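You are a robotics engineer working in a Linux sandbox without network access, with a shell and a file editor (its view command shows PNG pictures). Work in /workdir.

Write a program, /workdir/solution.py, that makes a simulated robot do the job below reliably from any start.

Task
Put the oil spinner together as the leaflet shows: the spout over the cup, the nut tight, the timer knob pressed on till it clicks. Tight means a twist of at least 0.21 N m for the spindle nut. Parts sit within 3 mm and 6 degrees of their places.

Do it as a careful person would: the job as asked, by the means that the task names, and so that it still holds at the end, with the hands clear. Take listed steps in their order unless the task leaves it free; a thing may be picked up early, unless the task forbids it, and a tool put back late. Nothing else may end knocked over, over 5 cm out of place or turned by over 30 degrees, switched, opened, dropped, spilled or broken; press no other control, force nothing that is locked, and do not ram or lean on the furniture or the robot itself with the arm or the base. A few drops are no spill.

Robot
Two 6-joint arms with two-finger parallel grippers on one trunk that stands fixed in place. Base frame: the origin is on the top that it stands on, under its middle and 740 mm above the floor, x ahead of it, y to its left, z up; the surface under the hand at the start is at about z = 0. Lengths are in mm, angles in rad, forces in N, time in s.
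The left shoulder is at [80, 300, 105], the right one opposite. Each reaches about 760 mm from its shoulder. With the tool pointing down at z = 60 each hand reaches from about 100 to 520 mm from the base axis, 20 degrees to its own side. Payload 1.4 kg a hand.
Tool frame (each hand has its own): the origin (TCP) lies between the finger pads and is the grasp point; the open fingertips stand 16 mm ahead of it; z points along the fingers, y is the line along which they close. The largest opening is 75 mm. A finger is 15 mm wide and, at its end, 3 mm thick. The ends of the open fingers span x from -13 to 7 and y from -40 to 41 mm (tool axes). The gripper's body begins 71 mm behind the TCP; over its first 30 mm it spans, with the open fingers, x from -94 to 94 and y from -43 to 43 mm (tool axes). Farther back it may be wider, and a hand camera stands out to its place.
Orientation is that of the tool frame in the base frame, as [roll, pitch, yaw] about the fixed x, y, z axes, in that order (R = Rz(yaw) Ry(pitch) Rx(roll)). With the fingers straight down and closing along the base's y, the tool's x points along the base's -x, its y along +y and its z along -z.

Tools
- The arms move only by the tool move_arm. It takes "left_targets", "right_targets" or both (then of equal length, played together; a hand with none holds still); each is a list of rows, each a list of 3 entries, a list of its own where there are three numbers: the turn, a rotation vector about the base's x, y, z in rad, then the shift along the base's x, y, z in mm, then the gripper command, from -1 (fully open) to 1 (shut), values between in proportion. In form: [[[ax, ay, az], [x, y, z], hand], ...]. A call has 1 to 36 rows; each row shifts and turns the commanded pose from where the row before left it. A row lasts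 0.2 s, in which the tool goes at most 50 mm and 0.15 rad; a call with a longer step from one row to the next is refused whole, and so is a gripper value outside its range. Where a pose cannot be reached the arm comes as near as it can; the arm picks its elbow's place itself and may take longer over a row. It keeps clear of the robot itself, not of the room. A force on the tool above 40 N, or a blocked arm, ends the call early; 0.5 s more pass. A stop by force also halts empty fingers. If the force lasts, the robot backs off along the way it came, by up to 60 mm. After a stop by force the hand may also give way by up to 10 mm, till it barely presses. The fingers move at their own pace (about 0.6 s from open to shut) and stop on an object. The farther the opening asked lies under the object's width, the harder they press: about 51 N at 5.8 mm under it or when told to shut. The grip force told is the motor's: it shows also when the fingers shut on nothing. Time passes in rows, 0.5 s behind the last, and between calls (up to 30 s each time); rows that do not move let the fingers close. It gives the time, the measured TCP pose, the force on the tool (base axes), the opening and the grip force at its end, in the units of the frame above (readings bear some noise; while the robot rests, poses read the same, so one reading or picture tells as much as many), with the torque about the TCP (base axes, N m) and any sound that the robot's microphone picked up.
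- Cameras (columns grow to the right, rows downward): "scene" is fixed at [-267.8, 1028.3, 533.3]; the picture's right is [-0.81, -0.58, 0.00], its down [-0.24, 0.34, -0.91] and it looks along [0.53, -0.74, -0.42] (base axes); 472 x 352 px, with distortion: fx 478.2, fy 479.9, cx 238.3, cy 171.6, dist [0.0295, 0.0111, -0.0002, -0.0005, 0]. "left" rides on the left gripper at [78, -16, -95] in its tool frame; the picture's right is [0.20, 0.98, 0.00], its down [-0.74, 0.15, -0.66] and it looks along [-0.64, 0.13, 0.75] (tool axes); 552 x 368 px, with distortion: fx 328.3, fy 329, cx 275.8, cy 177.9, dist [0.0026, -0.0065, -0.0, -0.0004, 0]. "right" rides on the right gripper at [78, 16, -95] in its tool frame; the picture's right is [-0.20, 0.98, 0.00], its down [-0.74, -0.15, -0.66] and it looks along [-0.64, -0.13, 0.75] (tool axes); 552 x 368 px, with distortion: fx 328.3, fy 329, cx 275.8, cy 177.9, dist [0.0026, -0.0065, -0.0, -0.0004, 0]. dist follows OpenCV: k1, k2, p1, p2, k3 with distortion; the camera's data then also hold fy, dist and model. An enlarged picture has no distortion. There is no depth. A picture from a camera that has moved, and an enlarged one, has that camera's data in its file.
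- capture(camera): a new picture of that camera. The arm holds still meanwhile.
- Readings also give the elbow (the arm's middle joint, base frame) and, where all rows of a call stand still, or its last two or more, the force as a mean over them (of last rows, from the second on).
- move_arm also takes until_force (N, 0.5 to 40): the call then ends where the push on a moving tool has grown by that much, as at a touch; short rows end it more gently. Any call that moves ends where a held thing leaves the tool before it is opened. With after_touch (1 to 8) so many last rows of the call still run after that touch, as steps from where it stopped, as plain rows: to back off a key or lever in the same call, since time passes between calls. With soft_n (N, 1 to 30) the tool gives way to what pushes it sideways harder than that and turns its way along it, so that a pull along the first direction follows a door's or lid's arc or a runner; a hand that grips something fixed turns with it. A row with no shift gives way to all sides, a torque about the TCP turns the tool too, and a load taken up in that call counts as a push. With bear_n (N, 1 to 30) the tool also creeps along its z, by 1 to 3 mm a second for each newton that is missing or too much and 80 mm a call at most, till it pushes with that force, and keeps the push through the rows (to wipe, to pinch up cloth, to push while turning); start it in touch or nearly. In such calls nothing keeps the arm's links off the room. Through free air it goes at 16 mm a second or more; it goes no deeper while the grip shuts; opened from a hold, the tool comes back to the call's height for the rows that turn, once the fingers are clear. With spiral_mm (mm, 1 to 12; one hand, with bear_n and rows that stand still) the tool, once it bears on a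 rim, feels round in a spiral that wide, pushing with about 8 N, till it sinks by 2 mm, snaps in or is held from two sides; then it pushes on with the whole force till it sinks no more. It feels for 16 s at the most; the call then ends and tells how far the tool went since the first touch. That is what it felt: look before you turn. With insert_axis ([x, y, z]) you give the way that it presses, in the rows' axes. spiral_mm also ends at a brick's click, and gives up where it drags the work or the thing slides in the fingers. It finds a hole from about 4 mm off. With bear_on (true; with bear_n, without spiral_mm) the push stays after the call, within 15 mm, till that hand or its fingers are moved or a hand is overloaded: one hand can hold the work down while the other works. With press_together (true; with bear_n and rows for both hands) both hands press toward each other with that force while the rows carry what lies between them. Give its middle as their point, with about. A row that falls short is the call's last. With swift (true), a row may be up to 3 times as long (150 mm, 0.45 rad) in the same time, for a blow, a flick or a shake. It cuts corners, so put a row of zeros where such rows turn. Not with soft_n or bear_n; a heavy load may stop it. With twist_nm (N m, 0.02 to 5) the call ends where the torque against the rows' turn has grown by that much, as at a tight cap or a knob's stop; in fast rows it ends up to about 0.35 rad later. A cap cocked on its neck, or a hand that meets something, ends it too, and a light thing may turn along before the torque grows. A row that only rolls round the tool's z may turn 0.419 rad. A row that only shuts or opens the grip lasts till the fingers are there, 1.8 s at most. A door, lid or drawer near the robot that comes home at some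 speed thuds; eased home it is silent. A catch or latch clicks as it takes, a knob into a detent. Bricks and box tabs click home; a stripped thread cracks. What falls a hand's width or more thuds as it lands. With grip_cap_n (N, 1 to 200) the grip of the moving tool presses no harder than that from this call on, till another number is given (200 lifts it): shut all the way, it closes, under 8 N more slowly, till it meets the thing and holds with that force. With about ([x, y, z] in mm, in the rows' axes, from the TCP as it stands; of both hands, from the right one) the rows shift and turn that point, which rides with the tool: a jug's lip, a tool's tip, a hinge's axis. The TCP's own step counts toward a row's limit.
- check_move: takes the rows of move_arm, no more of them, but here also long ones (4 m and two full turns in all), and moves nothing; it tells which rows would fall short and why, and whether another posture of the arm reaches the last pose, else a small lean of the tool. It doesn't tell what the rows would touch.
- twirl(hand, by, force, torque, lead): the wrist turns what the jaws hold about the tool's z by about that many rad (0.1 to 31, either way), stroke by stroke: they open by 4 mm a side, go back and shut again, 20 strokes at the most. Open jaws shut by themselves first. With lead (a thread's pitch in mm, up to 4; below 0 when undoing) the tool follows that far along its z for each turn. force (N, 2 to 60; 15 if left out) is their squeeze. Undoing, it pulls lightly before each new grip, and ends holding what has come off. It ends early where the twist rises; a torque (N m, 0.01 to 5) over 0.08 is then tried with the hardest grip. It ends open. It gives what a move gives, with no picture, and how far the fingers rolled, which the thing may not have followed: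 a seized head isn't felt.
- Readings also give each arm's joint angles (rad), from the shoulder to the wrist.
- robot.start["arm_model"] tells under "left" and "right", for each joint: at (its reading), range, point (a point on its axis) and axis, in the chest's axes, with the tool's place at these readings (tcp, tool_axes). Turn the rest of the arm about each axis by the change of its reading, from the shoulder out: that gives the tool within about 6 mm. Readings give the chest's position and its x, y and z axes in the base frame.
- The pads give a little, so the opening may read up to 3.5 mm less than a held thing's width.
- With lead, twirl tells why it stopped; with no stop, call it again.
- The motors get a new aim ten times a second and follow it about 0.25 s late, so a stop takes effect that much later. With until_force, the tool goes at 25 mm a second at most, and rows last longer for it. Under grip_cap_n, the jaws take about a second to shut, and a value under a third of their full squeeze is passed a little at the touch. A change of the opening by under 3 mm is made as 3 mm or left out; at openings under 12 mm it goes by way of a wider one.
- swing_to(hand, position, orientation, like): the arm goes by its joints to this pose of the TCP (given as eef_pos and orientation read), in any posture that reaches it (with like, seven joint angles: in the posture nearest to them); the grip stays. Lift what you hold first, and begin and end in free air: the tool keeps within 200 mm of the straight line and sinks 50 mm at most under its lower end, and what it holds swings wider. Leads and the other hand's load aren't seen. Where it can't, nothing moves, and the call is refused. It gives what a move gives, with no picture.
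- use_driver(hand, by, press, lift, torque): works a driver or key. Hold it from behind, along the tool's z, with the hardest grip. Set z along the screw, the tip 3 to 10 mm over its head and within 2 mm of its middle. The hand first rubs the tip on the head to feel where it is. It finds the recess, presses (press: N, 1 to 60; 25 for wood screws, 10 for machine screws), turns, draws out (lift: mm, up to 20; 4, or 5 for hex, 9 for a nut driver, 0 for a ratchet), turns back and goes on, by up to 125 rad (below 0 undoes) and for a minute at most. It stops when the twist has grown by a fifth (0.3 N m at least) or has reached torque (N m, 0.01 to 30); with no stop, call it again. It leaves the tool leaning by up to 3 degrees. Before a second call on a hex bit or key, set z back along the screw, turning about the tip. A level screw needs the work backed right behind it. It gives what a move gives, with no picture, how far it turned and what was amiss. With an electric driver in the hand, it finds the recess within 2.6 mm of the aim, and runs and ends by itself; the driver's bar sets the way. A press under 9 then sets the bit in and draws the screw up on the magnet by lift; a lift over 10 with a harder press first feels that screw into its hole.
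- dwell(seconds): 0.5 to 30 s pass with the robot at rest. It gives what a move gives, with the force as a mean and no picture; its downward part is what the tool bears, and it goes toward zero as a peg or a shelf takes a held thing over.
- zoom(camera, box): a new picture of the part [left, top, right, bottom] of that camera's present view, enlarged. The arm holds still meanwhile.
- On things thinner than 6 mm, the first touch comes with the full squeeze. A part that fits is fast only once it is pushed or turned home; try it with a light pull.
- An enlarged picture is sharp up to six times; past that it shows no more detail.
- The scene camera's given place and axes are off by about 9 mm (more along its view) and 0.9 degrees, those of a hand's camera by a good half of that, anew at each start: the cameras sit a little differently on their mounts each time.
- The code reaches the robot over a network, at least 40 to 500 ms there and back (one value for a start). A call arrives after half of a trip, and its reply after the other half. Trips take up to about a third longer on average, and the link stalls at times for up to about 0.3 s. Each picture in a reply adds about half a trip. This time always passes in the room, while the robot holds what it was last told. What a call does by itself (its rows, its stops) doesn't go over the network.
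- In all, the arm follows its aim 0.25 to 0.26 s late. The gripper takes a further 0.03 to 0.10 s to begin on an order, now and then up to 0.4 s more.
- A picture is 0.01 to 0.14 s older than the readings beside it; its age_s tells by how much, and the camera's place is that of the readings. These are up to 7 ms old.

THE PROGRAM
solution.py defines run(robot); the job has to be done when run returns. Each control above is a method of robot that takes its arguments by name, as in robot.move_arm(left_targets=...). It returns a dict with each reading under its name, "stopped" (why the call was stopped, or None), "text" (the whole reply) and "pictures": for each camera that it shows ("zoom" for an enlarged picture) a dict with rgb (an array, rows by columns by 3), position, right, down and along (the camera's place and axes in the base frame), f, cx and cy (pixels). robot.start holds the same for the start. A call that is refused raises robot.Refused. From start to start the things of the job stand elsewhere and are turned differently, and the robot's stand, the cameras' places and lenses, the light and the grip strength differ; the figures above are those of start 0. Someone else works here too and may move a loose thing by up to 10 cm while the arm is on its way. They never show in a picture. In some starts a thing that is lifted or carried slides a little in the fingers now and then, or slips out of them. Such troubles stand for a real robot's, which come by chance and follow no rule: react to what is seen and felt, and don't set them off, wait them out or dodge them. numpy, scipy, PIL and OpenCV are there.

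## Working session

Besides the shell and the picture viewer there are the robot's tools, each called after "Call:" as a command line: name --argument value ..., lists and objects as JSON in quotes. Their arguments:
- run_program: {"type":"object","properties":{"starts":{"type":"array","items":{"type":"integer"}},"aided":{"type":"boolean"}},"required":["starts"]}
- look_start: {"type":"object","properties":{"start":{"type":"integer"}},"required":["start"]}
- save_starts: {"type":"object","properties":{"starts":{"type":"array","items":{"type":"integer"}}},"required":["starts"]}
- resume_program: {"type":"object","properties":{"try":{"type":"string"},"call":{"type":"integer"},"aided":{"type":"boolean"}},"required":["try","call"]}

Start 0 reads:
time: 0.0
left_eef_pos: [397.2, 294.3, 114.9]
left_orientation: [-3.127, -0.012, -3.136]
left_contact_force: [-0.3, -0.4, -0.4]
left_ft_torque: [0.03, 0.02, -0.02]
left_finger_gap: 75.0
left_gripper_force: 0.0
left_joint angles: [0.009, 0.438, 0.0, 1.332, 1.384, 1.557, 0.014]
left_elbow: [191.9, 299.1, 344.0]
right_eef_pos: [397.5, -295.1, 122.4]
right_orientation: [3.131, -0.021, 3.135]
right_contact_force: [0.6, 0.6, 0.3]
right_ft_torque: [0.01, -0.02, 0.01]
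right_finger_gap: 75.0
right_gripper_force: 0.1
right_joint angles: [0.007, 0.452, 0.0, 1.285, 1.428, 1.559, 0.014]
right_elbow: [195.0, -298.9, 342.9]
chest position: [0.1, -0.0, 105.0]
chest axes: [[1.0, 0.0, 0.0], [0.0, 1.0, 0.0], [0.0, 0.0, 1.0]]
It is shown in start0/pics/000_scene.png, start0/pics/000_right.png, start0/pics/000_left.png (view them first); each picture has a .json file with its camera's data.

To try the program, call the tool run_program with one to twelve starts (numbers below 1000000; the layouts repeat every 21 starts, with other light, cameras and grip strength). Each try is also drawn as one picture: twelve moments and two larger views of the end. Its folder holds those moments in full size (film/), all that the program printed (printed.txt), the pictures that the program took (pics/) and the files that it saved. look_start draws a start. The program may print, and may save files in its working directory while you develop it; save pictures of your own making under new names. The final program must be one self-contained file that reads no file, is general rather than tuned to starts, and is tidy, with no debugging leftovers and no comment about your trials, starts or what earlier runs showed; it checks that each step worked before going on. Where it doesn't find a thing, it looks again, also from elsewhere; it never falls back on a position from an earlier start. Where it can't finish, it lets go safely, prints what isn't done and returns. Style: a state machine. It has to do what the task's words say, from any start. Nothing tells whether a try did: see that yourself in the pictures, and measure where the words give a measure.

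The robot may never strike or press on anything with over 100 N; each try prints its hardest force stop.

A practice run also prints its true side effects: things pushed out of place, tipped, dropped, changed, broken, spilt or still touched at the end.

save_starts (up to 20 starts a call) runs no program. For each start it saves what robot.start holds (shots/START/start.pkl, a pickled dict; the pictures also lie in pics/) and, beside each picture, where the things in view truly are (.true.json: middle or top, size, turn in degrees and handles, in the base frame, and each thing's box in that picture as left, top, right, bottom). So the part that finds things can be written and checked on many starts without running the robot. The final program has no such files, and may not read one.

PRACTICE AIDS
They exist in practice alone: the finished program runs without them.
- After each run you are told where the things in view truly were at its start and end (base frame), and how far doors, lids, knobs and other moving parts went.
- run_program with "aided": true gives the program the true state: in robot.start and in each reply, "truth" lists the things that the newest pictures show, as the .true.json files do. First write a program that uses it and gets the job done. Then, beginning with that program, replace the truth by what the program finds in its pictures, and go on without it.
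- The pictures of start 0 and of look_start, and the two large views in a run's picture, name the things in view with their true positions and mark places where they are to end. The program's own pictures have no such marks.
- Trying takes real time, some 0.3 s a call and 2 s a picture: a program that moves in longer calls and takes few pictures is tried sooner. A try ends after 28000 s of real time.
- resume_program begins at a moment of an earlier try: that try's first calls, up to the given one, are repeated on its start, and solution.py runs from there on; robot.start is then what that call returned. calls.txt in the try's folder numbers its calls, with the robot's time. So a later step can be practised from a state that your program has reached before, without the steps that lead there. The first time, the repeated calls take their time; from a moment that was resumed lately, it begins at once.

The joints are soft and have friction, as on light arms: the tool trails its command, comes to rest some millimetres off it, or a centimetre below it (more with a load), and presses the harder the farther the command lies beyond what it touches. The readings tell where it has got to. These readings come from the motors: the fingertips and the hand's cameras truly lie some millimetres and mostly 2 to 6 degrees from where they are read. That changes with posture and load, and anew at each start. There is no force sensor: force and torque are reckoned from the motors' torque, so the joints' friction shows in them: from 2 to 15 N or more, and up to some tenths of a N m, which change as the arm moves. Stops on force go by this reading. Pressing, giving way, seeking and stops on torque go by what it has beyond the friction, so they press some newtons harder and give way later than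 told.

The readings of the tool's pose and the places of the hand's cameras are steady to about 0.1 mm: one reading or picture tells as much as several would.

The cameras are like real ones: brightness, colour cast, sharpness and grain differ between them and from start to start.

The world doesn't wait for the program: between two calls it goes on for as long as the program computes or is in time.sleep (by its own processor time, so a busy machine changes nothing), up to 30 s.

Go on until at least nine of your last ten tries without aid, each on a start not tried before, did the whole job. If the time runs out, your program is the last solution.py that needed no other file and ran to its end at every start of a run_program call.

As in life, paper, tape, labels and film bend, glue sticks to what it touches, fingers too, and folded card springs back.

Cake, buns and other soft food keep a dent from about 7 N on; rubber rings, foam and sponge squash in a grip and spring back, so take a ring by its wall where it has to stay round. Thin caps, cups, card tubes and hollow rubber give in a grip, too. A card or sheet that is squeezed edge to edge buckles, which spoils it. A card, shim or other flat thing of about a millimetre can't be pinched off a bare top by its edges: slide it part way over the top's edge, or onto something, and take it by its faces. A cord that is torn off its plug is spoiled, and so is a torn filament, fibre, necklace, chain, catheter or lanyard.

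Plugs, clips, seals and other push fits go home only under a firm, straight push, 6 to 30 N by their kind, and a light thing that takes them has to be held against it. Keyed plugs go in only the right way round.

```bash
cd /workdir; ls -laR . | head -50; cat start0/pics/*.json; nproc; free -g; python3 -V
```

```text
.:
total 16
drwxr-xr-x  4 agent agent 4096 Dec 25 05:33 .
drwxr-xr-x 22 root  root  4096 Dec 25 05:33 ..
drwxr-xr-x  2 agent agent 4096 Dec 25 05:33 pics
drwxr-xr-x  3 agent agent 4096 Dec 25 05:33 start0

./pics:
total 8
drwxr-xr-x 2 agent agent 4096 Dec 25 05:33 .
drwxr-xr-x 4 agent agent 4096 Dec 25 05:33 ..

./start0:
total 12
drwxr-xr-x 3 agent agent 4096 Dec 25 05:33 .
drwxr-xr-x 4 agent agent 4096 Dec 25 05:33 ..
drwxr-xr-x 2 agent agent 4096 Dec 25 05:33 pics

./start0/pics:
total 824
drwxr-xr-x 2 agent agent   4096 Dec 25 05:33 .
drwxr-xr-x 3 agent agent   4096 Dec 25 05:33 ..
-rw-r--r-- 1 agent agent    273 Jan  1  1970 000_left.json
-rw-r--r-- 1 agent agent 251383 Jan  1  1970 000_left.png
-rw-r--r-- 1 agent agent    273 Jan  1  1970 000_right.json
-rw-r--r-- 1 agent agent 287338 Jan  1  1970 000_right.png
-rw-r--r-- 1 agent agent    275 Jan  1  1970 000_scene.json
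-rw-r--r-- 1 agent agent 275308 Jan  1  1970 000_scene.png
{"position": [321.0, 280.0, 211.2], "right": [-0.2091, 0.9778, -0.0119], "down": [0.7449, 0.1671, 0.6459], "along": [0.6336, 0.1262, -0.7633], "f": 328.3, "cx": 275.8, "cy": 177.9, "fy": 329.0, "dist": [0.0026, -0.0065, -0.0, -0.0004, 0], "model": "radial", "age_s": 0.025}{"position": [321.2, -279.3, 219.7], "right": [0.2093, 0.9778, 0.0054], "down": [0.7515, -0.1644, 0.639], "along": [0.6257, -0.1296, -0.7692], "f": 328.3, "cx": 275.8, "cy": 177.9, "fy": 329.0, "dist": [0.0026, -0.0065, -0.0, -0.0004, 0], "model": "radial", "age_s": 0.049}{"position": [-267.8, 1028.3, 533.3], "right": [-0.8142, -0.5806, 0.0], "down": [-0.2422, 0.3397, -0.9088], "along": [0.5277, -0.74, -0.4172], "f": 478.2, "cx": 238.3, "cy": 171.6, "fy": 479.9, "dist": [0.0295, 0.0111, -0.0002, -0.0005, 0], "model": "radial", "age_s": 0.056}2
               total        used        free      shared  buff/cache   available
Mem:               3           0           3           0           0           3
Swap:              0           0           0
Python 3.13.15
```

View /workdir/start0/pics/000_scene.png

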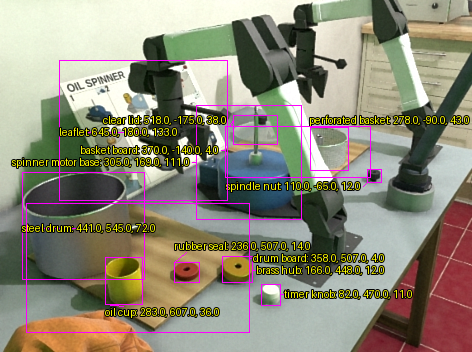

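View /workdir/start0/pics/000_right.png

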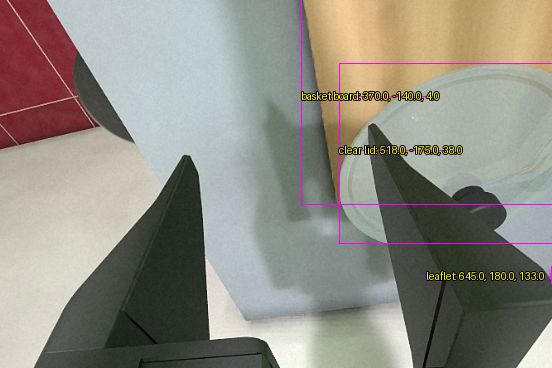

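View /workdir/start0/pics/000_left.png

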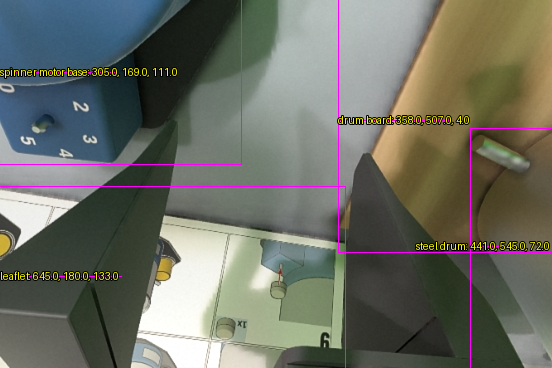

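Call:
save_starts --starts '[0,1,2,3,4,5,6,7,8,9,10,11,12,13,14,15,16,17,18,19]'

```text
shots/0: start.pkl, pics/000_scene.true.json, pics/000_right.true.json, pics/000_left.true.json
shots/1: start.pkl, pics/000_scene.true.json, pics/000_right.true.json, pics/000_left.true.json
shots/2: start.pkl, pics/000_scene.true.json, pics/000_right.true.json, pics/000_left.true.json
shots/3: start.pkl, pics/000_scene.true.json, pics/000_right.true.json, pics/000_left.true.json
start 4: the simulator could not run this start; take another
shots/5: start.pkl, pics/000_scene.true.json, pics/000_right.true.json, pics/000_left.true.json
shots/6: start.pkl, pics/000_scene.true.json, pics/000_right.true.json, pics/000_left.true.json
shots/7: start.pkl, pics/000_scene.true.json, pics/000_right.true.json, pics/000_left.true.json
shots/8: start.pkl, pics/000_scene.true.json, pics/000_right.true.json, pics/000_left.true.json
start 9: the simulator could not run this start; take another
shots/10: start.pkl, pics/000_scene.true.json, pics/000_right.true.json, pics/000_left.true.json
start 11: the simulator could not run this start; take another
start 12: the simulator could not run this start; take another
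shots/13: start.pkl, pics/000_scene.true.json, pics/000_right.true.json, pics/000_left.true.json
shots/14: start.pkl, pics/000_scene.true.json, pics/000_right.true.json, pics/000_left.true.json
shots/15: start.pkl, pics/000_scene.true.json, pics/000_right.true.json, pics/000_left.true.json
start 16: the simulator could not run this start; take another
shots/17: start.pkl, pics/000_scene.true.json, pics/000_right.true.json, pics/000_left.true.json
shots/18: start.pkl, pics/000_scene.true.json, pics/000_right.true.json, pics/000_left.true.json
shots/19: start.pkl, pics/000_scene.true.json, pics/000_right.true.json, pics/000_left.true.json
```

```bash
cd /workdir; ls shots shots/0 shots/0/pics; cat shots/0/pics/*scene.true.json; python3 -c "
import pickle
d=pickle.load(open('shots/0/start.pkl','rb'))
for k,v in d.items():
    if k=='pictures':
        for c,p in v.items(): print(c,{a:(b if a!='rgb' else b.shape) for a,b in p.items()})
    else: print(k,':',v)
"; pip list 2>/dev/null
```

```text
shots:
0
1
10
13
14
15
17
18
19
2
3
5
6
7
8

shots/0:
pics
start.pkl

shots/0/pics:
000_left.json
000_left.png
000_left.true.json
000_right.json
000_right.png
000_right.true.json
000_scene.json
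000_scene.png
000_scene.true.json
{"time_s": 0.0, "things": [{"name": "spinner motor base", "centre": [305.0, 169.0, 111.0], "size": [313.0, 184.0, 222.0], "yaw": 4.0, "tilt": 0, "foot_top_z": [0.0, 222.0], "box": [196, 105, 301, 219]}, {"name": "steel drum", "centre": [441.0, 545.0, 72.0], "size": [218.0, 180.0, 128.0], "yaw": 77.0, "tilt": 0, "foot_top_z": [8.0, 136.0], "box": [22, 172, 144, 279]}, {"name": "perforated basket", "centre": [278.0, -90.0, 43.0], "size": [150.0, 150.0, 70.0], "yaw": -90.0, "tilt": 0, "foot_top_z": [8.0, 78.0], "box": [310, 127, 348, 170]}, {"name": "rubber seal", "centre": [236.0, 507.0, 14.0], "size": [44.0, 42.0, 12.0], "yaw": -103.0, "tilt": 0, "foot_top_z": [8.0, 20.0], "box": [174, 262, 199, 282]}, {"name": "brass hub", "centre": [166.0, 448.0, 12.0], "size": [54.0, 54.0, 16.0], "yaw": -12.0, "tilt": 10, "foot_top_z": [-1.0, 26.0], "box": [222, 256, 252, 282]}, {"name": "oil cup", "centre": [283.0, 607.0, 36.0], "size": [56.0, 55.0, 56.0], "yaw": 72.0, "tilt": 0, "foot_top_z": [8.0, 64.0], "box": [105, 257, 142, 304]}, {"name": "clear lid", "centre": [518.0, -175.0, 38.0], "size": [184.0, 184.0, 60.0], "yaw": 60.0, "tilt": 0, "foot_top_z": [8.0, 68.0], "box": [233, 115, 277, 144]}, {"name": "spindle nut", "centre": [110.0, -65.0, 12.0], "size": [32.0, 32.0, 24.0], "yaw": 103.0, "tilt": 0, "foot_top_z": [0.0, 24.0], "box": [367, 169, 381, 182]}, {"name": "timer knob", "centre": [82.0, 470.0, 11.0], "size": [30.0, 30.0, 21.0], "yaw": 141.0, "tilt": 0, "foot_top_z": [0.0, 21.0], "box": [261, 284, 280, 305]}, {"name": "basket board", "centre": [370.0, -140.0, 4.0], "size": [260.0, 340.0, 8.0], "yaw": -90.0, "tilt": 0, "foot_top_z": [0.0, 8.0], "box": [225, 126, 370, 177]}, {"name": "drum board", "centre": [358.0, 507.0, 4.0], "size": [260.0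, 340.0, 8.0], "yaw": -90.0, "tilt": 0, "foot_top_z": [0.0, 8.0], "box": [26, 203, 249, 332]}, {"name": "leaflet", "centre": [645.0, 180.0, 133.0], "size": [420.0, 193.0, 265.0], "yaw": -90.0, "tilt": 0, "foot_top_z": [0.0, 265.0], "box": [59, 60, 227, 200]}]}stopped : None
text : time: 0.0
left_eef_pos: [397.2, 294.3, 114.9]
left_orientation: [-3.127, -0.012, -3.136]
left_contact_force: [-0.3, -0.4, -0.4]
left_ft_torque: [0.03, 0.02, -0.02]
left_finger_gap: 75.0
left_gripper_force: 0.0
left_joint angles: [0.009, 0.438, 0.0, 1.332, 1.384, 1.557, 0.014]
left_elbow: [191.9, 299.1, 344.0]
right_eef_pos: [397.5, -295.1, 122.4]
right_orientation: [3.131, -0.021, 3.135]
right_contact_force: [0.6, 0.6, 0.3]
right_ft_torque: [0.01, -0.02, 0.01]
right_finger_gap: 75.0
right_gripper_force: 0.1
right_joint angles: [0.007, 0.452, 0.0, 1.285, 1.428, 1.559, 0.014]
right_elbow: [195.0, -298.9, 342.9]
chest position: [0.1, -0.0, 105.0]
chest axes: [[1.0, 0.0, 0.0], [0.0, 1.0, 0.0], [0.0, 0.0, 1.0]]
time : 0.0
left_eef_pos : [397.2, 294.3, 114.9]
left_orientation : [-3.127, -0.012, -3.136]
left_contact_force : [-0.3, -0.4, -0.4]
left_ft_torque : [0.03, 0.02, -0.02]
left_finger_gap : 75.0
left_gripper_force : 0.0
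left_joint angles : [0.009, 0.438, 0.0, 1.332, 1.384, 1.557, 0.014]
left_elbow : [191.9, 299.1, 344.0]
right_eef_pos : [397.5, -295.1, 122.4]
right_orientation : [3.131, -0.021, 3.135]
right_contact_force : [0.6, 0.6, 0.3]
right_ft_torque : [0.01, -0.02, 0.01]
right_finger_gap : 75.0
right_gripper_force : 0.1
right_joint angles : [0.007, 0.452, 0.0, 1.285, 1.428, 1.559, 0.014]
right_elbow : [195.0, -298.9, 342.9]
chest position : [0.1, -0.0, 105.0]
chest axes : [[1.0, 0.0, 0.0], [0.0, 1.0, 0.0], [0.0, 0.0, 1.0]]
scene {'position': array([-267.8, 1028.3,  533.3]), 'right': array([-0.8142, -0.5806,  0.    ]), 'down': array([-0.2422,  0.3397, -0.9088]), 'along': array([ 0.5277, -0.74  , -0.4172]), 'f': 478.2, 'cx': 238.3, 'cy': 171.6, 'fy': 479.9, 'dist': array([ 0.0295,  0.0111, -0.0002, -0.0005,  0.    ]), 'model': 'radial', 'age_s': 0.056, 'rgb': (352, 472, 3)}
right {'position': array([ 321.2, -279.3,  219.7]), 'right': array([0.2093, 0.9778, 0.0054]), 'down': array([ 0.7515, -0.1644,  0.639 ]), 'along': array([ 0.6257, -0.1296, -0.7692]), 'f': 328.3, 'cx': 275.8, 'cy': 177.9, 'fy': 329.0, 'dist': array([ 0.0026, -0.0065, -0.    , -0.0004,  0.    ]), 'model': 'radial', 'age_s': 0.049, 'rgb': (368, 552, 3)}
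left {'position': array([321. , 280. , 211.2]), 'right': array([-0.2091,  0.9778, -0.0119]), 'down': array([0.7449, 0.1671, 0.6459]), 'along': array([ 0.6336,  0.1262, -0.7633]), 'f': 328.3, 'cx': 275.8, 'cy': 177.9, 'fy': 329.0, 'dist': array([ 0.0026, -0.0065, -0.    , -0.0004,  0.    ]), 'model': 'radial', 'age_s': 0.025, 'rgb': (368, 552, 3)}
arm_model : {'left': {'at': [0.00803, 0.43825, 0.0, 1.33169, 1.38317, 1.55736, 0.01326], 'range': [[-2.58309, 3.01942], [-1.53589, 2.05949], [0.0, 0.0], [0.03491, 3.05433], [-1.53589, 1.53589], [0.03491, 3.10669], [-2.05949, 2.05949]], 'point': [[60.0, 300.0, -40.9], [80.0, 299.8, 0.0], [80.0, 299.8, 0.0], [192.0, 298.9, 239.1], [444.0, 296.9, 249.4], [482.7, 296.6, 175.0], [442.8, 296.5, 140.2]], 'axis': [[0.0, 0.0, -1.0], [0.0079, 1.0, 0.0], [0.0, 0.0, 0.0], [0.0079, 1.0, 0.0], [0.0079, 1.0, 0.0], [0.9999, -0.0079, -0.0115], [0.0117, 0.0133, 0.9998]], 'slides': [False, False, False, False, False, False, False], 'tcp': [397.2, 294.5, 9.7], 'tool_axes': [[-0.9999, -0.0053, 0.0117], [-0.0054, 0.9999, -0.0132], [-0.0117, -0.0133, -0.9998]]}, 'right': {'at': [0.00733, 0.45169, 0.0, 1.28386, 1.4275, 1.55928, 0.01449], 'range': [[-2.58309, 3.01942], [-1.53589, 2.05949], [0.0, 0.0], [0.03491, 3.05433], [-1.53589, 1.53589], [0.03491, 3.10669], [-2.05949, 2.05949]], 'point': [[60.0, -300.0, -40.9], [80.0, -299.8, 0.0], [80.0, -299.8, 0.0], [195.2, -299.0, 237.5], [446.8, -297.2, 256.5], [484.7, -296.9, 181.7], [444.4, -296.8, 147.3]], 'axis': [[0.0, 0.0, 1.0], [-0.0073, 1.0, 0.0], [0.0, 0.0, 0.0], [-0.0073, 1.0, 0.0], [-0.0073, 1.0, 0.0], [-0.9997, -0.0073, 0.0215], [-0.0216, 0.0113, -0.9997]], 'slides': [False, False, False, False, False, False, False], 'tcp': [397.6, -295.0, 17.3], 'tool_axes': [[-0.9997, 0.0072, 0.0217], [0.0075, 0.9999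, 0.0111], [-0.0216, 0.0113, -0.9997]]}}
```

```bash
cd /workdir; cat > mont.py <<'E'
import sys,pickle,numpy as np,cv2,json,glob
from PIL import Image
def mont(ims,cols,out,scale=1):
    h=max(i.shape[0] for i in ims);w=max(i.shape[1] for i in ims)
    rows=(len(ims)+cols-1)//cols
    M=np.zeros((rows*h,cols*w,3),np.uint8)
    for k,i in enumerate(ims):
        M[k//cols*h:k//cols*h+i.shape[0],k%cols*w:k%cols*w+i.shape[1]]=i[...,:3]
    if scale!=1: M=cv2.resize(M,None,fx=scale,fy=scale,interpolation=cv2.INTER_AREA if scale<1 else cv2.INTER_CUBIC)
    Image.fromarray(M).save(out)
if __name__=='__main__':
    out=sys.argv[1];cols=int(sys.argv[2]);sc=float(sys.argv[3])
    mont([np.array(Image.open(f).convert('RGB')) for f in sys.argv[4:]],cols,out,sc)
E
python3 - <<'E'
import pickle,json,numpy as np,cv2
from mont import mont
S=[0,1,2,3,5,6,7,8,10,13,14,15,17,18,19]
ims=[]
for s in S:
    d=pickle.load(open(f'shots/{s}/start.pkl','rb'))
    im=d['pictures']['scene']['rgb'].copy()
    cv2.putText(im,str(s),(5,25),0,0.9,(255,0,0),2)
    ims.append(im)
    T={}
    for c in ['scene','left','right']:
        for t in json.load(open(f'shots/{s}/pics/000_{c}.true.json'))['things']: T[t['name']]=t
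    print('==',s,'cam',d['pictures']['scene']['position'],d['left_eef_pos'],d['right_eef_pos'])
    print('; '.join(f"{n} {[int(x) for x in t['centre']]} y{int(t['yaw'])} t{t['tilt']}" for n,t in T.items()))
mont(ims[:9],3,'m1.png');mont(ims[9:],3,'m2.png')
E
```

```text
== 0 cam [-267.8 1028.3  533.3] [397.2, 294.3, 114.9] [397.5, -295.1, 122.4]
spinner motor base [305, 169, 111] y4 t0; steel drum [441, 545, 72] y77 t0; perforated basket [278, -90, 43] y-90 t0; rubber seal [236, 507, 14] y-103 t0; brass hub [166, 448, 12] y-12 t10; oil cup [283, 607, 36] y72 t0; clear lid [518, -175, 38] y60 t0; spindle nut [110, -65, 12] y103 t0; timer knob [82, 470, 11] y141 t0; basket board [370, -140, 4] y-90 t0; drum board [358, 507, 4] y-90 t0; leaflet [645, 180, 133] y-90 t0
== 1 cam [-237.9  469.8 1542.2] [397.1, 294.8, 114.5] [398.1, -295.6, 121.6]
spinner motor base [342, 192, 111] y-93 t0; steel drum [441, 537, 72] y-88 t0; perforated basket [145, -80, 43] y-82 t6; rubber seal [227, 411, 14] y-3 t0; brass hub [52, 568, 8] y12 t0; oil cup [244, 618, 36] y123 t0; clear lid [483, -229, 36] y-136 t4; spindle nut [232, -254, 20] y-136 t0; timer knob [62, 455, 11] y-1 t0; basket board [320, -140, 4] y-90 t0; leaflet [595, 180, 133] y-90 t0; drum board [371, 545, 4] y-88 t0
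== 2 cam [ -154.  -1154.3   503.5] [397.6, 293.9, 114.2] [397.6, -294.6, 121.9]
spinner motor base [291, 181, 111] y-169 t0; steel drum [440, 489, 72] y-90 t0; perforated basket [233, -137, 43] y143 t0; brass hub [254, 492, 16] y89 t0; oil cup [239, 607, 36] y-59 t0; clear lid [492, -259, 38] y-162 t5; spindle nut [208, -273, 20] y0 t0; timer knob [170, 481, 11] y89 t0; basket board [373, -184, 4] y-91 t0; drum board [370, 500, 4] y-90 t0; leaflet [645, 180, 133] y-90 t0; bamboo cane [455, -190, -310] y0 t9
== 3 cam [ -355.8 -1345.6   484.2] [393.3, 224.4, 142.0] [397.4, -294.0, 123.3]Traceback (most recent call last):
  File "<stdin>", line 14, in <module>
  File "<stdin>", line 14, in <genexpr>
KeyError: 'yaw'
```

View /workdir/m1.png

```text
The path /workdir/m1.png does not exist. Please provide a valid path.
```

```bash
cd /workdir; python3 - <<'E'
import pickle,json,numpy as np,cv2
from mont import mont
S=[0,1,2,3,5,6,7,8,10,13,14,15,17,18,19]
ims=[]
for s in S:
    d=pickle.load(open(f'shots/{s}/start.pkl','rb'))
    im=d['pictures']['scene']['rgb'].copy()
    cv2.putText(im,str(s),(5,25),0,0.9,(255,0,0),2)
    ims.append(im)
    T={}
    for c in ['scene','left','right']:
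        for t in json.load(open(f'shots/{s}/pics/000_{c}.true.json'))['things']: T[t['name']]=t
    if s<3: continue
    print('==',s,'cam',d['pictures']['scene']['position'],im.shape,d['left_eef_pos'],d['right_eef_pos'])
    print('; '.join(f"{n.replace('spinner motor ','').replace('perforated ','')} {[int(x) for x in t.get('centre',[])]} y{int(t.get('yaw',0))} t{t.get('tilt')}".replace(', ',',') for n,t in T.items()))
mont(ims[:9],3,'m1.png');mont(ims[9:],3,'m2.png')
E
```

```text
== 3 cam [ -355.8 -1345.6   484.2] (352, 472, 3) [393.3, 224.4, 142.0] [397.4, -294.0, 123.3]
base [291,-102,111] y160 t0; steel drum [439,193,72] y-87 t0; basket [218,-547,43] y-172 t0; rubber seal [135,212,6] y142 t0; brass hub [240,158,16] y-121 t0; oil cup [280,314,36] y-172 t0; clear lid [516,-547,36] y-179 t5; spindle nut [127,-366,12] y17 t0; timer knob [89,76,11] y-57 t0; drum board [370,200,4] y-90 t0; basket board [363,-486,4] y-85 t0; leaflet [645,-120,133] y-90 t0; orange t-shirt [206,468,34] y0 tNone; folded blue t-shirt [610,509,10] y-91 t0
== 5 cam [-151.5 -671.1  842.7] (352, 472, 3) [298.9, 241.9, 117.2] [398.2, -295.0, 122.0]
base [355,68,111] y-10 t0; steel drum [430,371,72] y-92 t0; basket [238,-295,43] y69 t0; rubber seal [288,297,14] y-92 t0; brass hub [189,462,15] y41 t17; oil cup [274,473,36] y-92 t0; clear lid [486,-357,36] y174 t4; spindle nut [163,-143,12] y35 t0; timer knob [207,382,19] y-164 t0; basket board [370,-240,4] y-90 t0; drum board [361,385,4] y-92 t0; leaflet [645,80,133] y-90 t0; orange t-shirt [206,668,34] y0 tNone
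== 6 cam [  62.   127.  1198.6] (352, 472, 3) [104.5, 638.9, 118.4] [399.8, -295.5, 126.8]
base [394,172,111] y-92 t0; steel drum [459,544,72] y70 t0; basket [278,-90,43] y-90 t0; rubber seal [144,391,6] y48 t0; brass hub [295,490,16] y-90 t0; oil cup [263,608,36] y169 t0; clear lid [535,-214,36] y170 t4; spindle nut [206,-253,20] y17 t0; timer knob [189,480,15] y62 t21; orange t-shirt [206,768,34] y0 tNone; basket board [370,-140,4] y-90 t0; drum board [370,500,4] y-90 t0; white cloth [251,979,48] y0 tNone; slatted board [190,1020,15] y-90 t0
== 7 cam [ -521.5 -1443.2   490.6] (352, 472, 3) [397.8, 294.8, 115.5] [397.4, -295.1, 122.6]
base [244,56,111] y-163 t0; steel drum [429,448,72] y86 t0; basket [218,-196,43] y-92 t0; brass hub [218,350,16] y-136 t0; oil cup [244,496,36] y-14 t0; clear lid [464,-259,38] y-170 t0; spindle nut [197,-346,20] y63 t0; timer knob [194,425,19] y117 t0; basket board [341,-235,4] y-91 t0; drum board [364,418,4] y-89 t0; leaflet [645,80,133] y-90 t0; orange t-shirt [206,668,34] y0 tNone; jar [455,-142,-276] y-87 t0; bamboo cane [455,-324,-310] y0 t9
== 8 cam [ -14.4  414.5 1179.7] (352, 472, 3) [397.4, 295.4, 106.9] [397.4, -294.3, 123.3]
base [370,180,111] y-90 t0; steel drum [437,496,72] y-89 t0; basket [195,-94,43] y-5 t0; rubber seal [213,376,14] y-179 t0; brass hub [98,444,8] y110 t0; oil cup [217,600,36] y-136 t0; clear lid [489,-181,38] y177 t0; spindle nut [193,-219,20] y117 t0; timer knob [217,487,19] y134 t0; basket board [325,-166,4] y-91 t0; drum board [367,506,4] y-89 t0; leaflet [645,180,133] y-90 t0
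== 10 cam [ -264.3 -1328.    569.4] (352, 472, 3) [306.8, 295.1, 115.9] [397.5, -293.7, 121.7]
base [292,-139,111] y13 t0; steel drum [461,244,72] y-4 t0; basket [198,-574,42] y-142 t6; rubber seal [73,156,6] y-101 t0; brass hub [295,190,16] y-90 t0; oil cup [207,322,36] y149 t0; clear lid [438,-480,38] y20 t0; spindle nut [163,-411,12] y177 t0; timer knob [308,128,19] y111 t0; drum board [370,200,4] y-90 t0; basket board [370,-440,4] y-90 t0; orange t-shirt [206,468,34] y0 tNone; leaflet [645,-120,133] y-90 t0; folded blue t-shirt [610,509,10] y-91 t0; white cloth [251,679,48] y0 tNone
== 13 cam [ -635.2 -1028.    745.7] (352, 472, 3) [397.7, 294.2, 122.8] [398.2, -294.7, 116.0]
base [357,-27,111] y-86 t0; steel drum [429,349,72] y92 t0; basket [236,-336,43] y-82 t0; rubber seal [233,195,14] y-124 t0; brass hub [126,200,8] y71 t0; clear lid [486,-426,37] y-32 t5; spindle nut [200,-459,20] y-117 t0; timer knob [281,357,19] y114 t0; drum board [362,306,4] y-89 t0; basket board [335,-372,4] y-82 t0; orange t-shirt [206,568,34] y0 tNone; leaflet [645,-20,133] y-90 t0; folded blue t-shirt [610,609,10] y-91 t0
== 14 cam [ -423.  -1210.4   487.5] (352, 472, 3) [399.8, 294.7, 152.2] [397.4, -294.6, 123.1]
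base [337,-125,111] y-4 t0; steel drum [438,186,72] y-89 t0; basket [182,-421,42] y-179 t5; brass hub [116,142,8] y125 t0; oil cup [231,276,36] y78 t0; clear lid [372,-387,38] y92 t0; spindle nut [110,-566,12] y-21 t0; timer knob [299,172,19] y150 t0; drum board [369,196,4] y-90 t0; basket board [370,-440,4] y-90 t0; orange t-shirt [206,468,34] y0 tNone; leaflet [645,-120,133] y-90 t0; folded blue t-shirt [610,509,10] y-91 t0; white cloth [251,679,48] y0 tNone
== 15 cam [  37.3 -620.  1000.7] (352, 472, 3) [204.5, 522.9, 114.4] [397.6, -294.5, 121.6]
base [322,124,111] y0 t0; steel drum [484,403,72] y175 t0; basket [205,-183,43] y171 t0; rubber seal [309,280,14] y83 t0; brass hub [142,451,8] y-151 t0; oil cup [322,508,36] y-94 t0; clear lid [520,-335,38] y-167 t5; spindle nut [195,-330,20] y44 t0; timer knob [224,375,19] y52 t0; basket board [348,-277,4] y-94 t0; orange t-shirt [206,668,34] y0 tNone; drum board [370,400,4] y-90 t0; white cloth [251,879,48] y0 tNone; slatted board [190,920,15] y-90 t0; teal towel [96,937,51] y0 tNone; folded blue t-shirt [600,705,31] y-89 t0
== 17 cam [-345.4 -765.6  372.4] (352, 472, 3) [397.5, 295.1, 112.8] [397.7, -294.3, 121.8]
base [246,-15,111] y159 t0; steel drum [471,299,72] y-175 t0; basket [232,-324,43] y-46 t0; rubber seal [217,289,14] y62 t0; brass hub [288,289,16] y-92 t0; oil cup [277,385,36] y-92 t0; clear lid [536,-364,38] y-81 t5; spindle nut [205,-479,20] y-132 t0; timer knob [212,368,19] y152 t0; drum board [363,296,4] y-92 t0; basket board [360,-351,4] y-89 t0; orange t-shirt [206,568,34] y0 tNone; leaflet [645,-20,133] y-90 t0; folded blue t-shirt [610,609,10] y-91 t0
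== 18 cam [-79.3  -0.7 625.6] (352, 472, 3) [388.2, 219.8, 123.0] [397.3, -295.3, 122.4]
base [337,-43,111] y172 t0; steel drum [440,289,72] y-90 t0; basket [262,-272,43] y-99 t0; rubber seal [205,309,14] y-56 t0; brass hub [205,167,15] y168 t16; clear lid [435,-361,38] y-12 t0; timer knob [135,205,11] y141 t0; basket board [345,-335,4] y-99 t0; drum board [370,300,4] y-90 t0; leaflet [645,-20,133] y-90 t0; orange t-shirt [206,568,34] y0 tNone; folded blue t-shirt [600,605,31] y-89 t0
== 19 cam [ -382.2 -1497.2   468.5] (352, 472, 3) [397.5, 294.2, 114.5] [398.1, -294.6, 122.0]
base [338,182,111] y-96 t0; steel drum [440,489,72] y-90 t0; basket [195,-90,43] y-77 t6; rubber seal [292,390,14] y-2 t0; brass hub [211,500,16] y127 t0; oil cup [235,628,36] y-176 t0; clear lid [533,-218,36] y-23 t4; spindle nut [205,-236,20] y-34 t0; timer knob [301,460,19] y96 t0; basket board [370,-140,4] y-90 t0; drum board [370,500,4] y-90 t0; leaflet [645,180,133] y-90 t0; bamboo cane [455,-224,-310] y0 t9; top rail [455,-340,-316] y0 t0
```

View /workdir/m1.png

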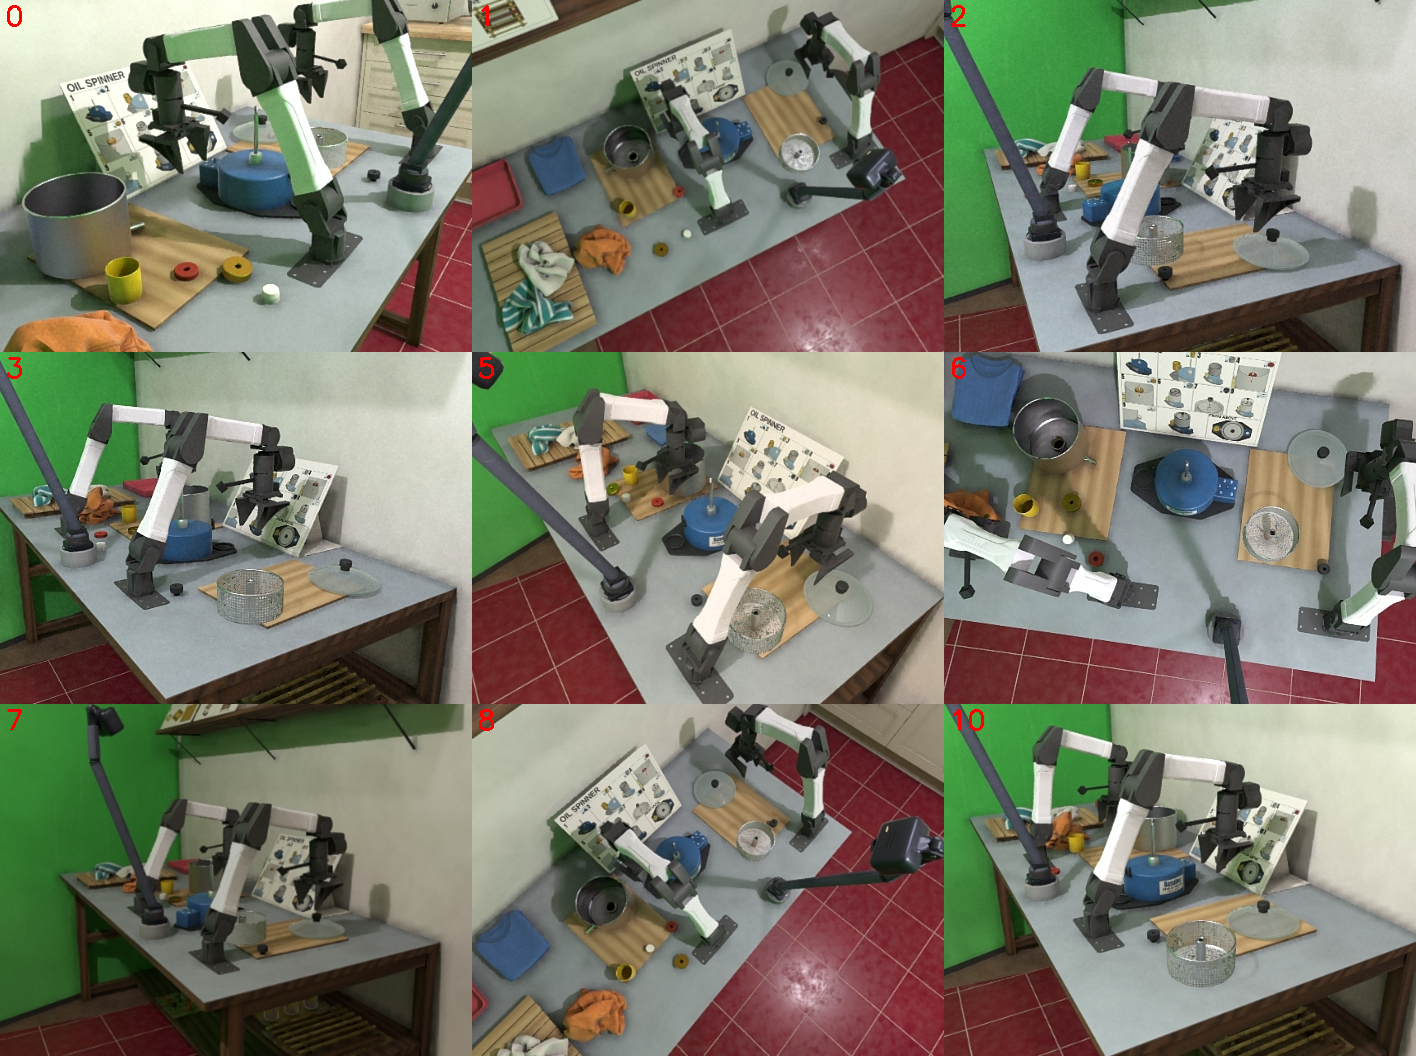

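```bash
cd /workdir; cat > solution.py <<'E'
import numpy as np
def run(robot):
    print([m for m in dir(robot) if not m.startswith('_')])
    r=robot.zoom(camera='scene',box=[165,0,340,110])
    print(r['text']); print({k:v for k,v in r['pictures']['zoom'].items() if k!='rgb'}, r['pictures']['zoom']['rgb'].shape)
    r=robot.zoom(camera='scene',box=[180,90,310,180])
    r=robot.zoom(camera='scene',box=[55,30,185,130])
    r=robot.zoom(camera='scene',box=[55,120,185,220])
    r=robot.zoom(camera='scene',box=[285,135,405,235])
    r=robot.zoom(camera='scene',box=[320,65,440,155])
E
```

```text
(no output)
```

Call:
run_program --starts '[6]' --aided true

```text
start 6: the program ran to its end; ended at 2 s after 6 calls; force stops 0; side effects: none; picture: runs/002_start6/film.png
truly, at the start (base frame, mm): spinner motor base middle [394.0, 172.0, 111.0], turned -92.0 degrees; steel drum middle [459.0, 544.0, 72.0], turned 70.0 degrees; perforated basket middle [278.0, -90.0, 43.0], turned -90.0 degrees; rubber seal middle [144.0, 391.0, 6.0], turned 48.0 degrees; brass hub middle [295.0, 490.0, 16.0], turned -90.0 degrees; oil cup middle [263.0, 608.0, 36.0], turned 169.0 degrees; clear lid middle [535.0, -214.0, 36.0], turned 170.0 degrees; spindle nut middle [206.0, -253.0, 20.0], turned 17.0 degrees; timer knob middle [189.0, 480.0, 15.0], turned 62.0 degrees; orange t-shirt middle [206.0, 768.0, 34.0], its own corners (two of the hem, then the upper outer ends) [[250.0, 754.0, 1.0], [194.0, 751.0, 2.0], [102.0, 746.0, 1.0], [254.0, 819.0, 1.0]], the middle of its top edge [169.0, 772.0, 55.0], 19% lying open; basket board middle [370.0, -140.0, 4.0], turned -90.0 degrees; drum board middle [370.0, 500.0, 4.0], turned -90.0 degrees; white cloth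 middle [251.0, 979.0, 48.0], its own corners [[290.0, 975.0, 31.0], [333.0, 1055.0, 31.0], [143.0, 995.0, 31.0], [211.0, 890.0, 31.0]], 30% lying open; slatted board middle [190.0, 1020.0, 15.0], turned -90.0 degrees
truly, at the end (base frame, mm): spinner motor base middle [394.0, 172.0, 111.0], turned -92.0 degrees; steel drum middle [459.0, 544.0, 72.0], turned 70.0 degrees; perforated basket middle [278.0, -90.0, 43.0], turned -90.0 degrees; rubber seal middle [144.0, 391.0, 6.0], turned 48.0 degrees; brass hub middle [295.0, 490.0, 16.0], turned -90.0 degrees; oil cup middle [263.0, 608.0, 36.0], turned 169.0 degrees; clear lid middle [535.0, -214.0, 36.0], turned 170.0 degrees; spindle nut middle [206.0, -253.0, 20.0], turned 17.0 degrees; timer knob middle [189.0, 480.0, 15.0], turned 62.0 degrees; orange t-shirt middle [206.0, 768.0, 34.0], its own corners (two of the hem, then the upper outer ends) [[250.0, 754.0, 1.0], [194.0, 751.0, 2.0], [102.0, 746.0, 1.0], [254.0, 819.0, 1.0]], the middle of its top edge [169.0, 772.0, 55.0], 19% lying open; basket board middle [370.0, -140.0, 4.0], turned -90.0 degrees; drum board middle [370.0, 500.0, 4.0], turned -90.0 degrees; white cloth middle [251.0, 979.0, 48.0], its own corners [[290.0, 975.0, 31.0], [333.0, 1055.0, 31.0], [143.0, 995.0, 31.0], [211.0, 890.0, 31.0]], 30% lying open; slatted board middle [190.0, 1020.0, 15.0], turned -90.0 degrees
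['Refused', 'start']
2.70 times; it has an f, cx and cy of its own
{'position': array([  62. ,  127. , 1198.6]), 'right': array([ 0.1498, -0.9887,  0.    ]), 'down': array([-0.968 , -0.1467, -0.2038]), 'along': array([ 0.2015,  0.0305, -0.979 ]), 'f': 1120.4, 'cx': 197.6, 'cy': 484.3, 'age_s': 0.124} (351, 472, 3)
```

```bash
cd /workdir; ls -R runs | head -60; cat runs/002_start6/calls.txt; python3 mont.py m1.png 3 1 runs/002_start6/pics/*zoom.png
```

```text
runs:
002_start6

runs/002_start6:
calls.txt
film
film.png
pics
printed.txt
solution.py

runs/002_start6/film:
00_0s.png
01_0s.png
02_0s.png
03_0s.png
04_0s.png
05_0s.png
06_2s.png
07_2s.png
08_2s.png
09_2s.png
10_2s.png
11_2s.png

runs/002_start6/pics:
000_left.json
000_left.png
000_right.json
000_right.png
000_scene.json
000_scene.png
001_zoom.json
001_zoom.png
002_zoom.json
002_zoom.png
003_zoom.json
003_zoom.png
004_zoom.json
004_zoom.png
005_zoom.json
005_zoom.png
006_zoom.json
006_zoom.png
1 0.1 s zoom
2 0.5 s zoom
3 0.8 s zoom
4 1.2 s zoom
5 1.5 s zoom
6 1.9 s zoom
```

View /workdir/m1.png

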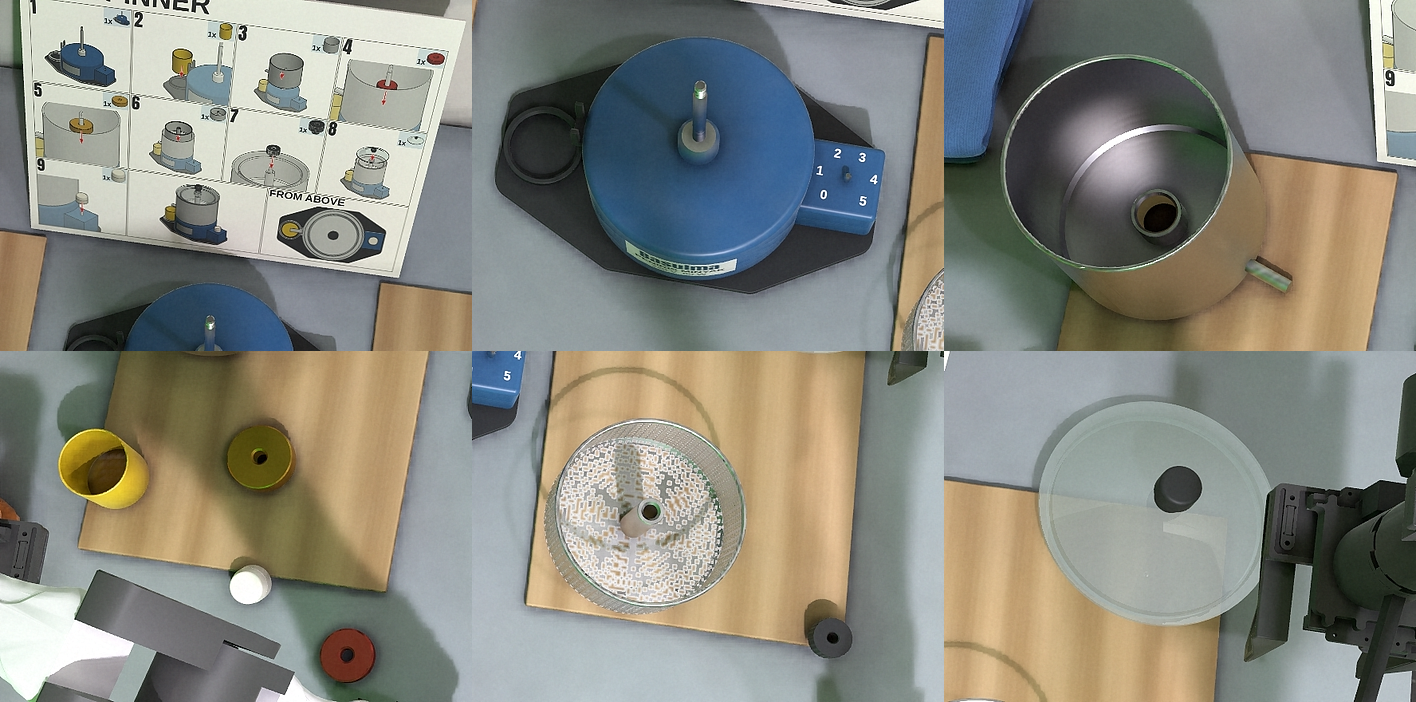

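```bash
cd /workdir; python3 - <<'E'
import json
for s in [18,15,5,8]:
  for t in json.load(open(f'shots/{s}/pics/000_scene.true.json'))['things']:
    if t['name'] in('leaflet','spinner motor base'): print(s,t['name'],t['box'])
E
python3 mont.py m1.png 3 1 shots/{13,14,15,17,18,19}/pics/000_scene.png
```

```text
18 spinner motor base [221, 139, 273, 218]
18 leaflet [188, 64, 295, 142]
15 spinner motor base [181, 105, 276, 180]
5 spinner motor base [189, 125, 284, 204]
5 leaflet [245, 54, 373, 188]
8 spinner motor base [172, 127, 238, 195]
8 leaflet [81, 38, 209, 169]
```

View /workdir/m1.png

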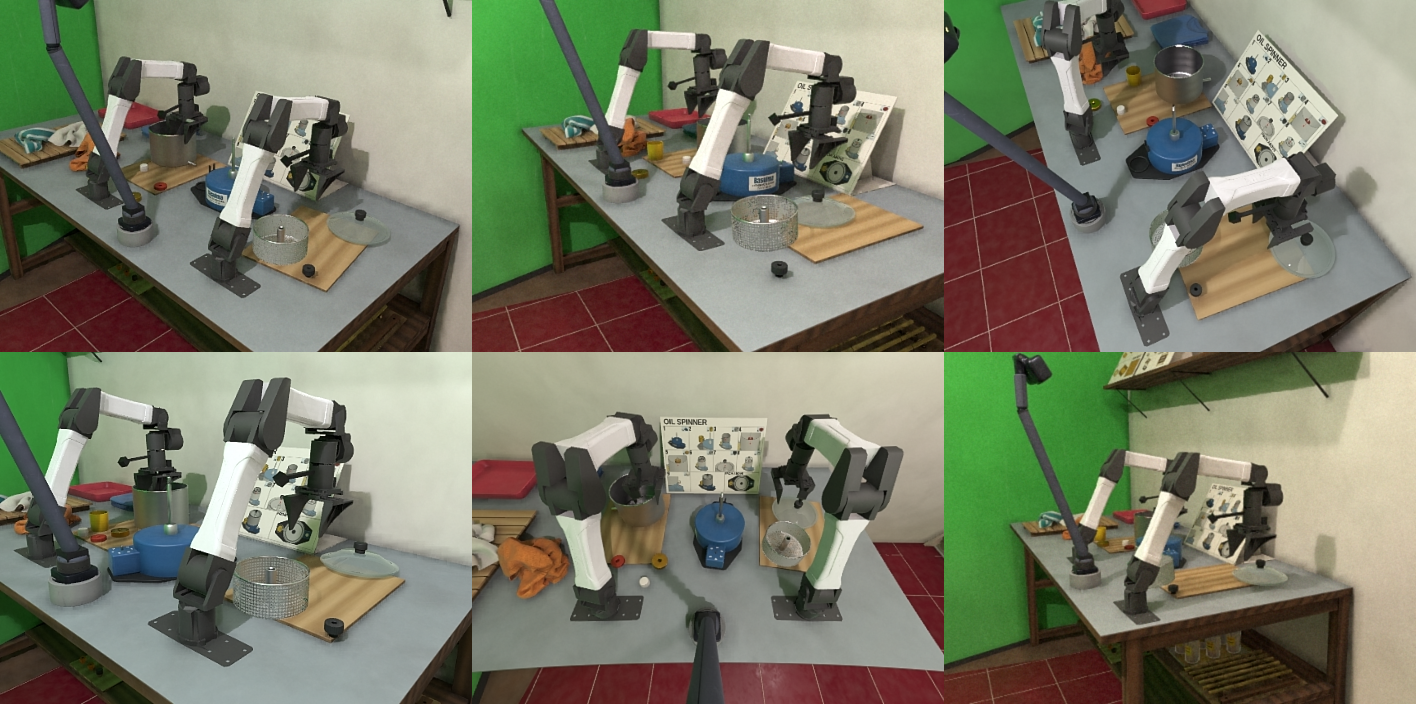

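```bash
cd /workdir; cat > solution.py <<'E'
import numpy as np
def run(robot):
    for b in ([186,70,244,110],[240,70,298,110],[186,104,244,144],[240,104,298,144]):
        r=robot.zoom(camera='scene',box=b)
    print(r['text'])
    r=robot.zoom(camera='scene',box=[190,135,305,222])
    r=robot.zoom(camera='scene',box=[135,195,205,245])
    r=robot.move_arm(left_targets=[[[0,0,0],[0,0,30],-1]]*6,right_targets=[[[0,0,0],[0,0,30],-1]]*6)
    print(r['text']); print(r.keys(), r['pictures'].keys())
E
```

```text
(no output)
```

Call:
run_program --starts '[18]' --aided true

```text
start 18: the program ran to its end; ended at 2 s after 7 calls; force stops 0; side effects: none; picture: runs/003_start18/film.png
truly, at the start (base frame, mm): spinner motor base middle [337.0, -43.0, 111.0], turned 172.0 degrees; steel drum middle [440.0, 289.0, 72.0], turned -90.0 degrees; perforated basket middle [262.0, -272.0, 43.0], turned -99.0 degrees; rubber seal middle [205.0, 309.0, 14.0], turned -56.0 degrees; brass hub middle [205.0, 167.0, 15.0], turned 168.0 degrees; clear lid middle [435.0, -361.0, 38.0], turned -12.0 degrees; timer knob middle [135.0, 205.0, 11.0], turned 141.0 degrees; basket board middle [345.0, -335.0, 4.0], turned -99.0 degrees; drum board middle [370.0, 300.0, 4.0], turned -90.0 degrees; leaflet middle [645.0, -20.0, 133.0], turned -90.0 degrees; orange t-shirt middle [206.0, 568.0, 34.0], its own corners (two of the hem, then the upper outer ends) [[250.0, 554.0, 1.0], [194.0, 551.0, 2.0], [102.0, 546.0, 1.0], [254.0, 619.0, 1.0]], the middle of its top edge [169.0, 572.0, 55.0], 19% lying open; folded blue t-shirt middle [600.0, 605.0, 31.0], turned -89.0 degrees
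truly, at the end (base frame, mm): spinner motor base middle [337.0, -43.0, 111.0], turned 172.0 degrees; steel drum middle [440.0, 289.0, 72.0], turned -90.0 degrees; perforated basket middle [262.0, -272.0, 43.0], turned -99.0 degrees; rubber seal middle [205.0, 309.0, 14.0], turned -56.0 degrees; brass hub middle [205.0, 167.0, 15.0], turned 168.0 degrees; clear lid middle [435.0, -361.0, 38.0], turned -12.0 degrees; timer knob middle [135.0, 205.0, 11.0], turned 141.0 degrees; basket board middle [345.0, -335.0, 4.0], turned -99.0 degrees; drum board middle [370.0, 300.0, 4.0], turned -90.0 degrees; leaflet middle [645.0, -20.0, 133.0], turned -90.0 degrees; orange t-shirt middle [206.0, 568.0, 34.0], its own corners (two of the hem, then the upper outer ends) [[250.0, 554.0, 1.0], [194.0, 551.0, 2.0], [102.0, 546.0, 1.0], [254.0, 619.0, 1.0]], the middle of its top edge [169.0, 572.0, 55.0], 19% lying open
8.16 times; it has an f, cx and cy of its own
time: 1.7
left_eef_pos: [393.0, 218.8, 153.9]
left_orientation: [-3.124, 0.026, 3.136]
left_contact_force: [-1.5, 1.0, -0.4]
left_ft_torque: [0.02, -0.02, -0.01]
left_finger_gap: 75.0
left_gripper_force: 0.0
left_joint angles: [0.208, 0.436, 0.0, 1.171, 1.504, 1.56, 0.202]
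left_elbow: [188.9, 273.0, 344.0]
right_eef_pos: [400.9, -294.4, 148.4]
right_orientation: [3.129, 0.007, 3.136]
right_contact_force: [-2.7, 0.4, -1.4]
right_ft_torque: [0.0, -0.03, 0.01]
right_finger_gap: 75.0
right_gripper_force: 0.2
right_joint angles: [0.009, 0.452, 0.0, 1.173, 1.51, 1.559, 0.014]
right_elbow: [194.9, -299.0, 341.9]
right hand out of reach, approached as far as the arm can: row 1 (row 1: joint 4 at its end (1 is at the shoulder); short by 5.0 mm and 0.0 rad)
left joints allow a turn about the tool's z of: [0.0, -1.92]
right joints allow a turn about the tool's z of: [2.094, -2.094]
chest position: [0.1, 0.0, 105.0]
chest axes: [[1.0, 0.0, 0.0], [0.0, 1.0, 0.0], [0.0, 0.0, 1.0]]
head pan, tilt: [-0.009, 0.941]
dict_keys(['stopped', 'text', 'time', 'left_eef_pos', 'left_orientation', 'left_contact_force', 'left_ft_torque', 'left_finger_gap', 'left_gripper_force', 'left_joint angles', 'left_elbow', 'right_eef_pos', 'right_orientation', 'right_contact_force', 'right_ft_torque', 'right_finger_gap', 'right_gripper_force', 'right_joint angles', 'right_elbow', 'right hand out of reach, approached as far as the arm can', "left joints allow a turn about the tool's z of", "right joints allow a turn about the tool's z of", 'chest position', 'chest axes', 'head pan, tilt', 'truth', 'pictures']) dict_keys([])
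```

```bash
cd /workdir; python3 mont.py m1.png 2 1.4 runs/003*/pics/*zoom.png; ls runs/003*/pics
```

```text
000_left.json
000_left.png
000_right.json
000_right.png
000_scene.json
000_scene.png
001_zoom.json
001_zoom.png
002_zoom.json
002_zoom.png
003_zoom.json
003_zoom.png
004_zoom.json
004_zoom.png
005_zoom.json
005_zoom.png
006_zoom.json
006_zoom.png
```

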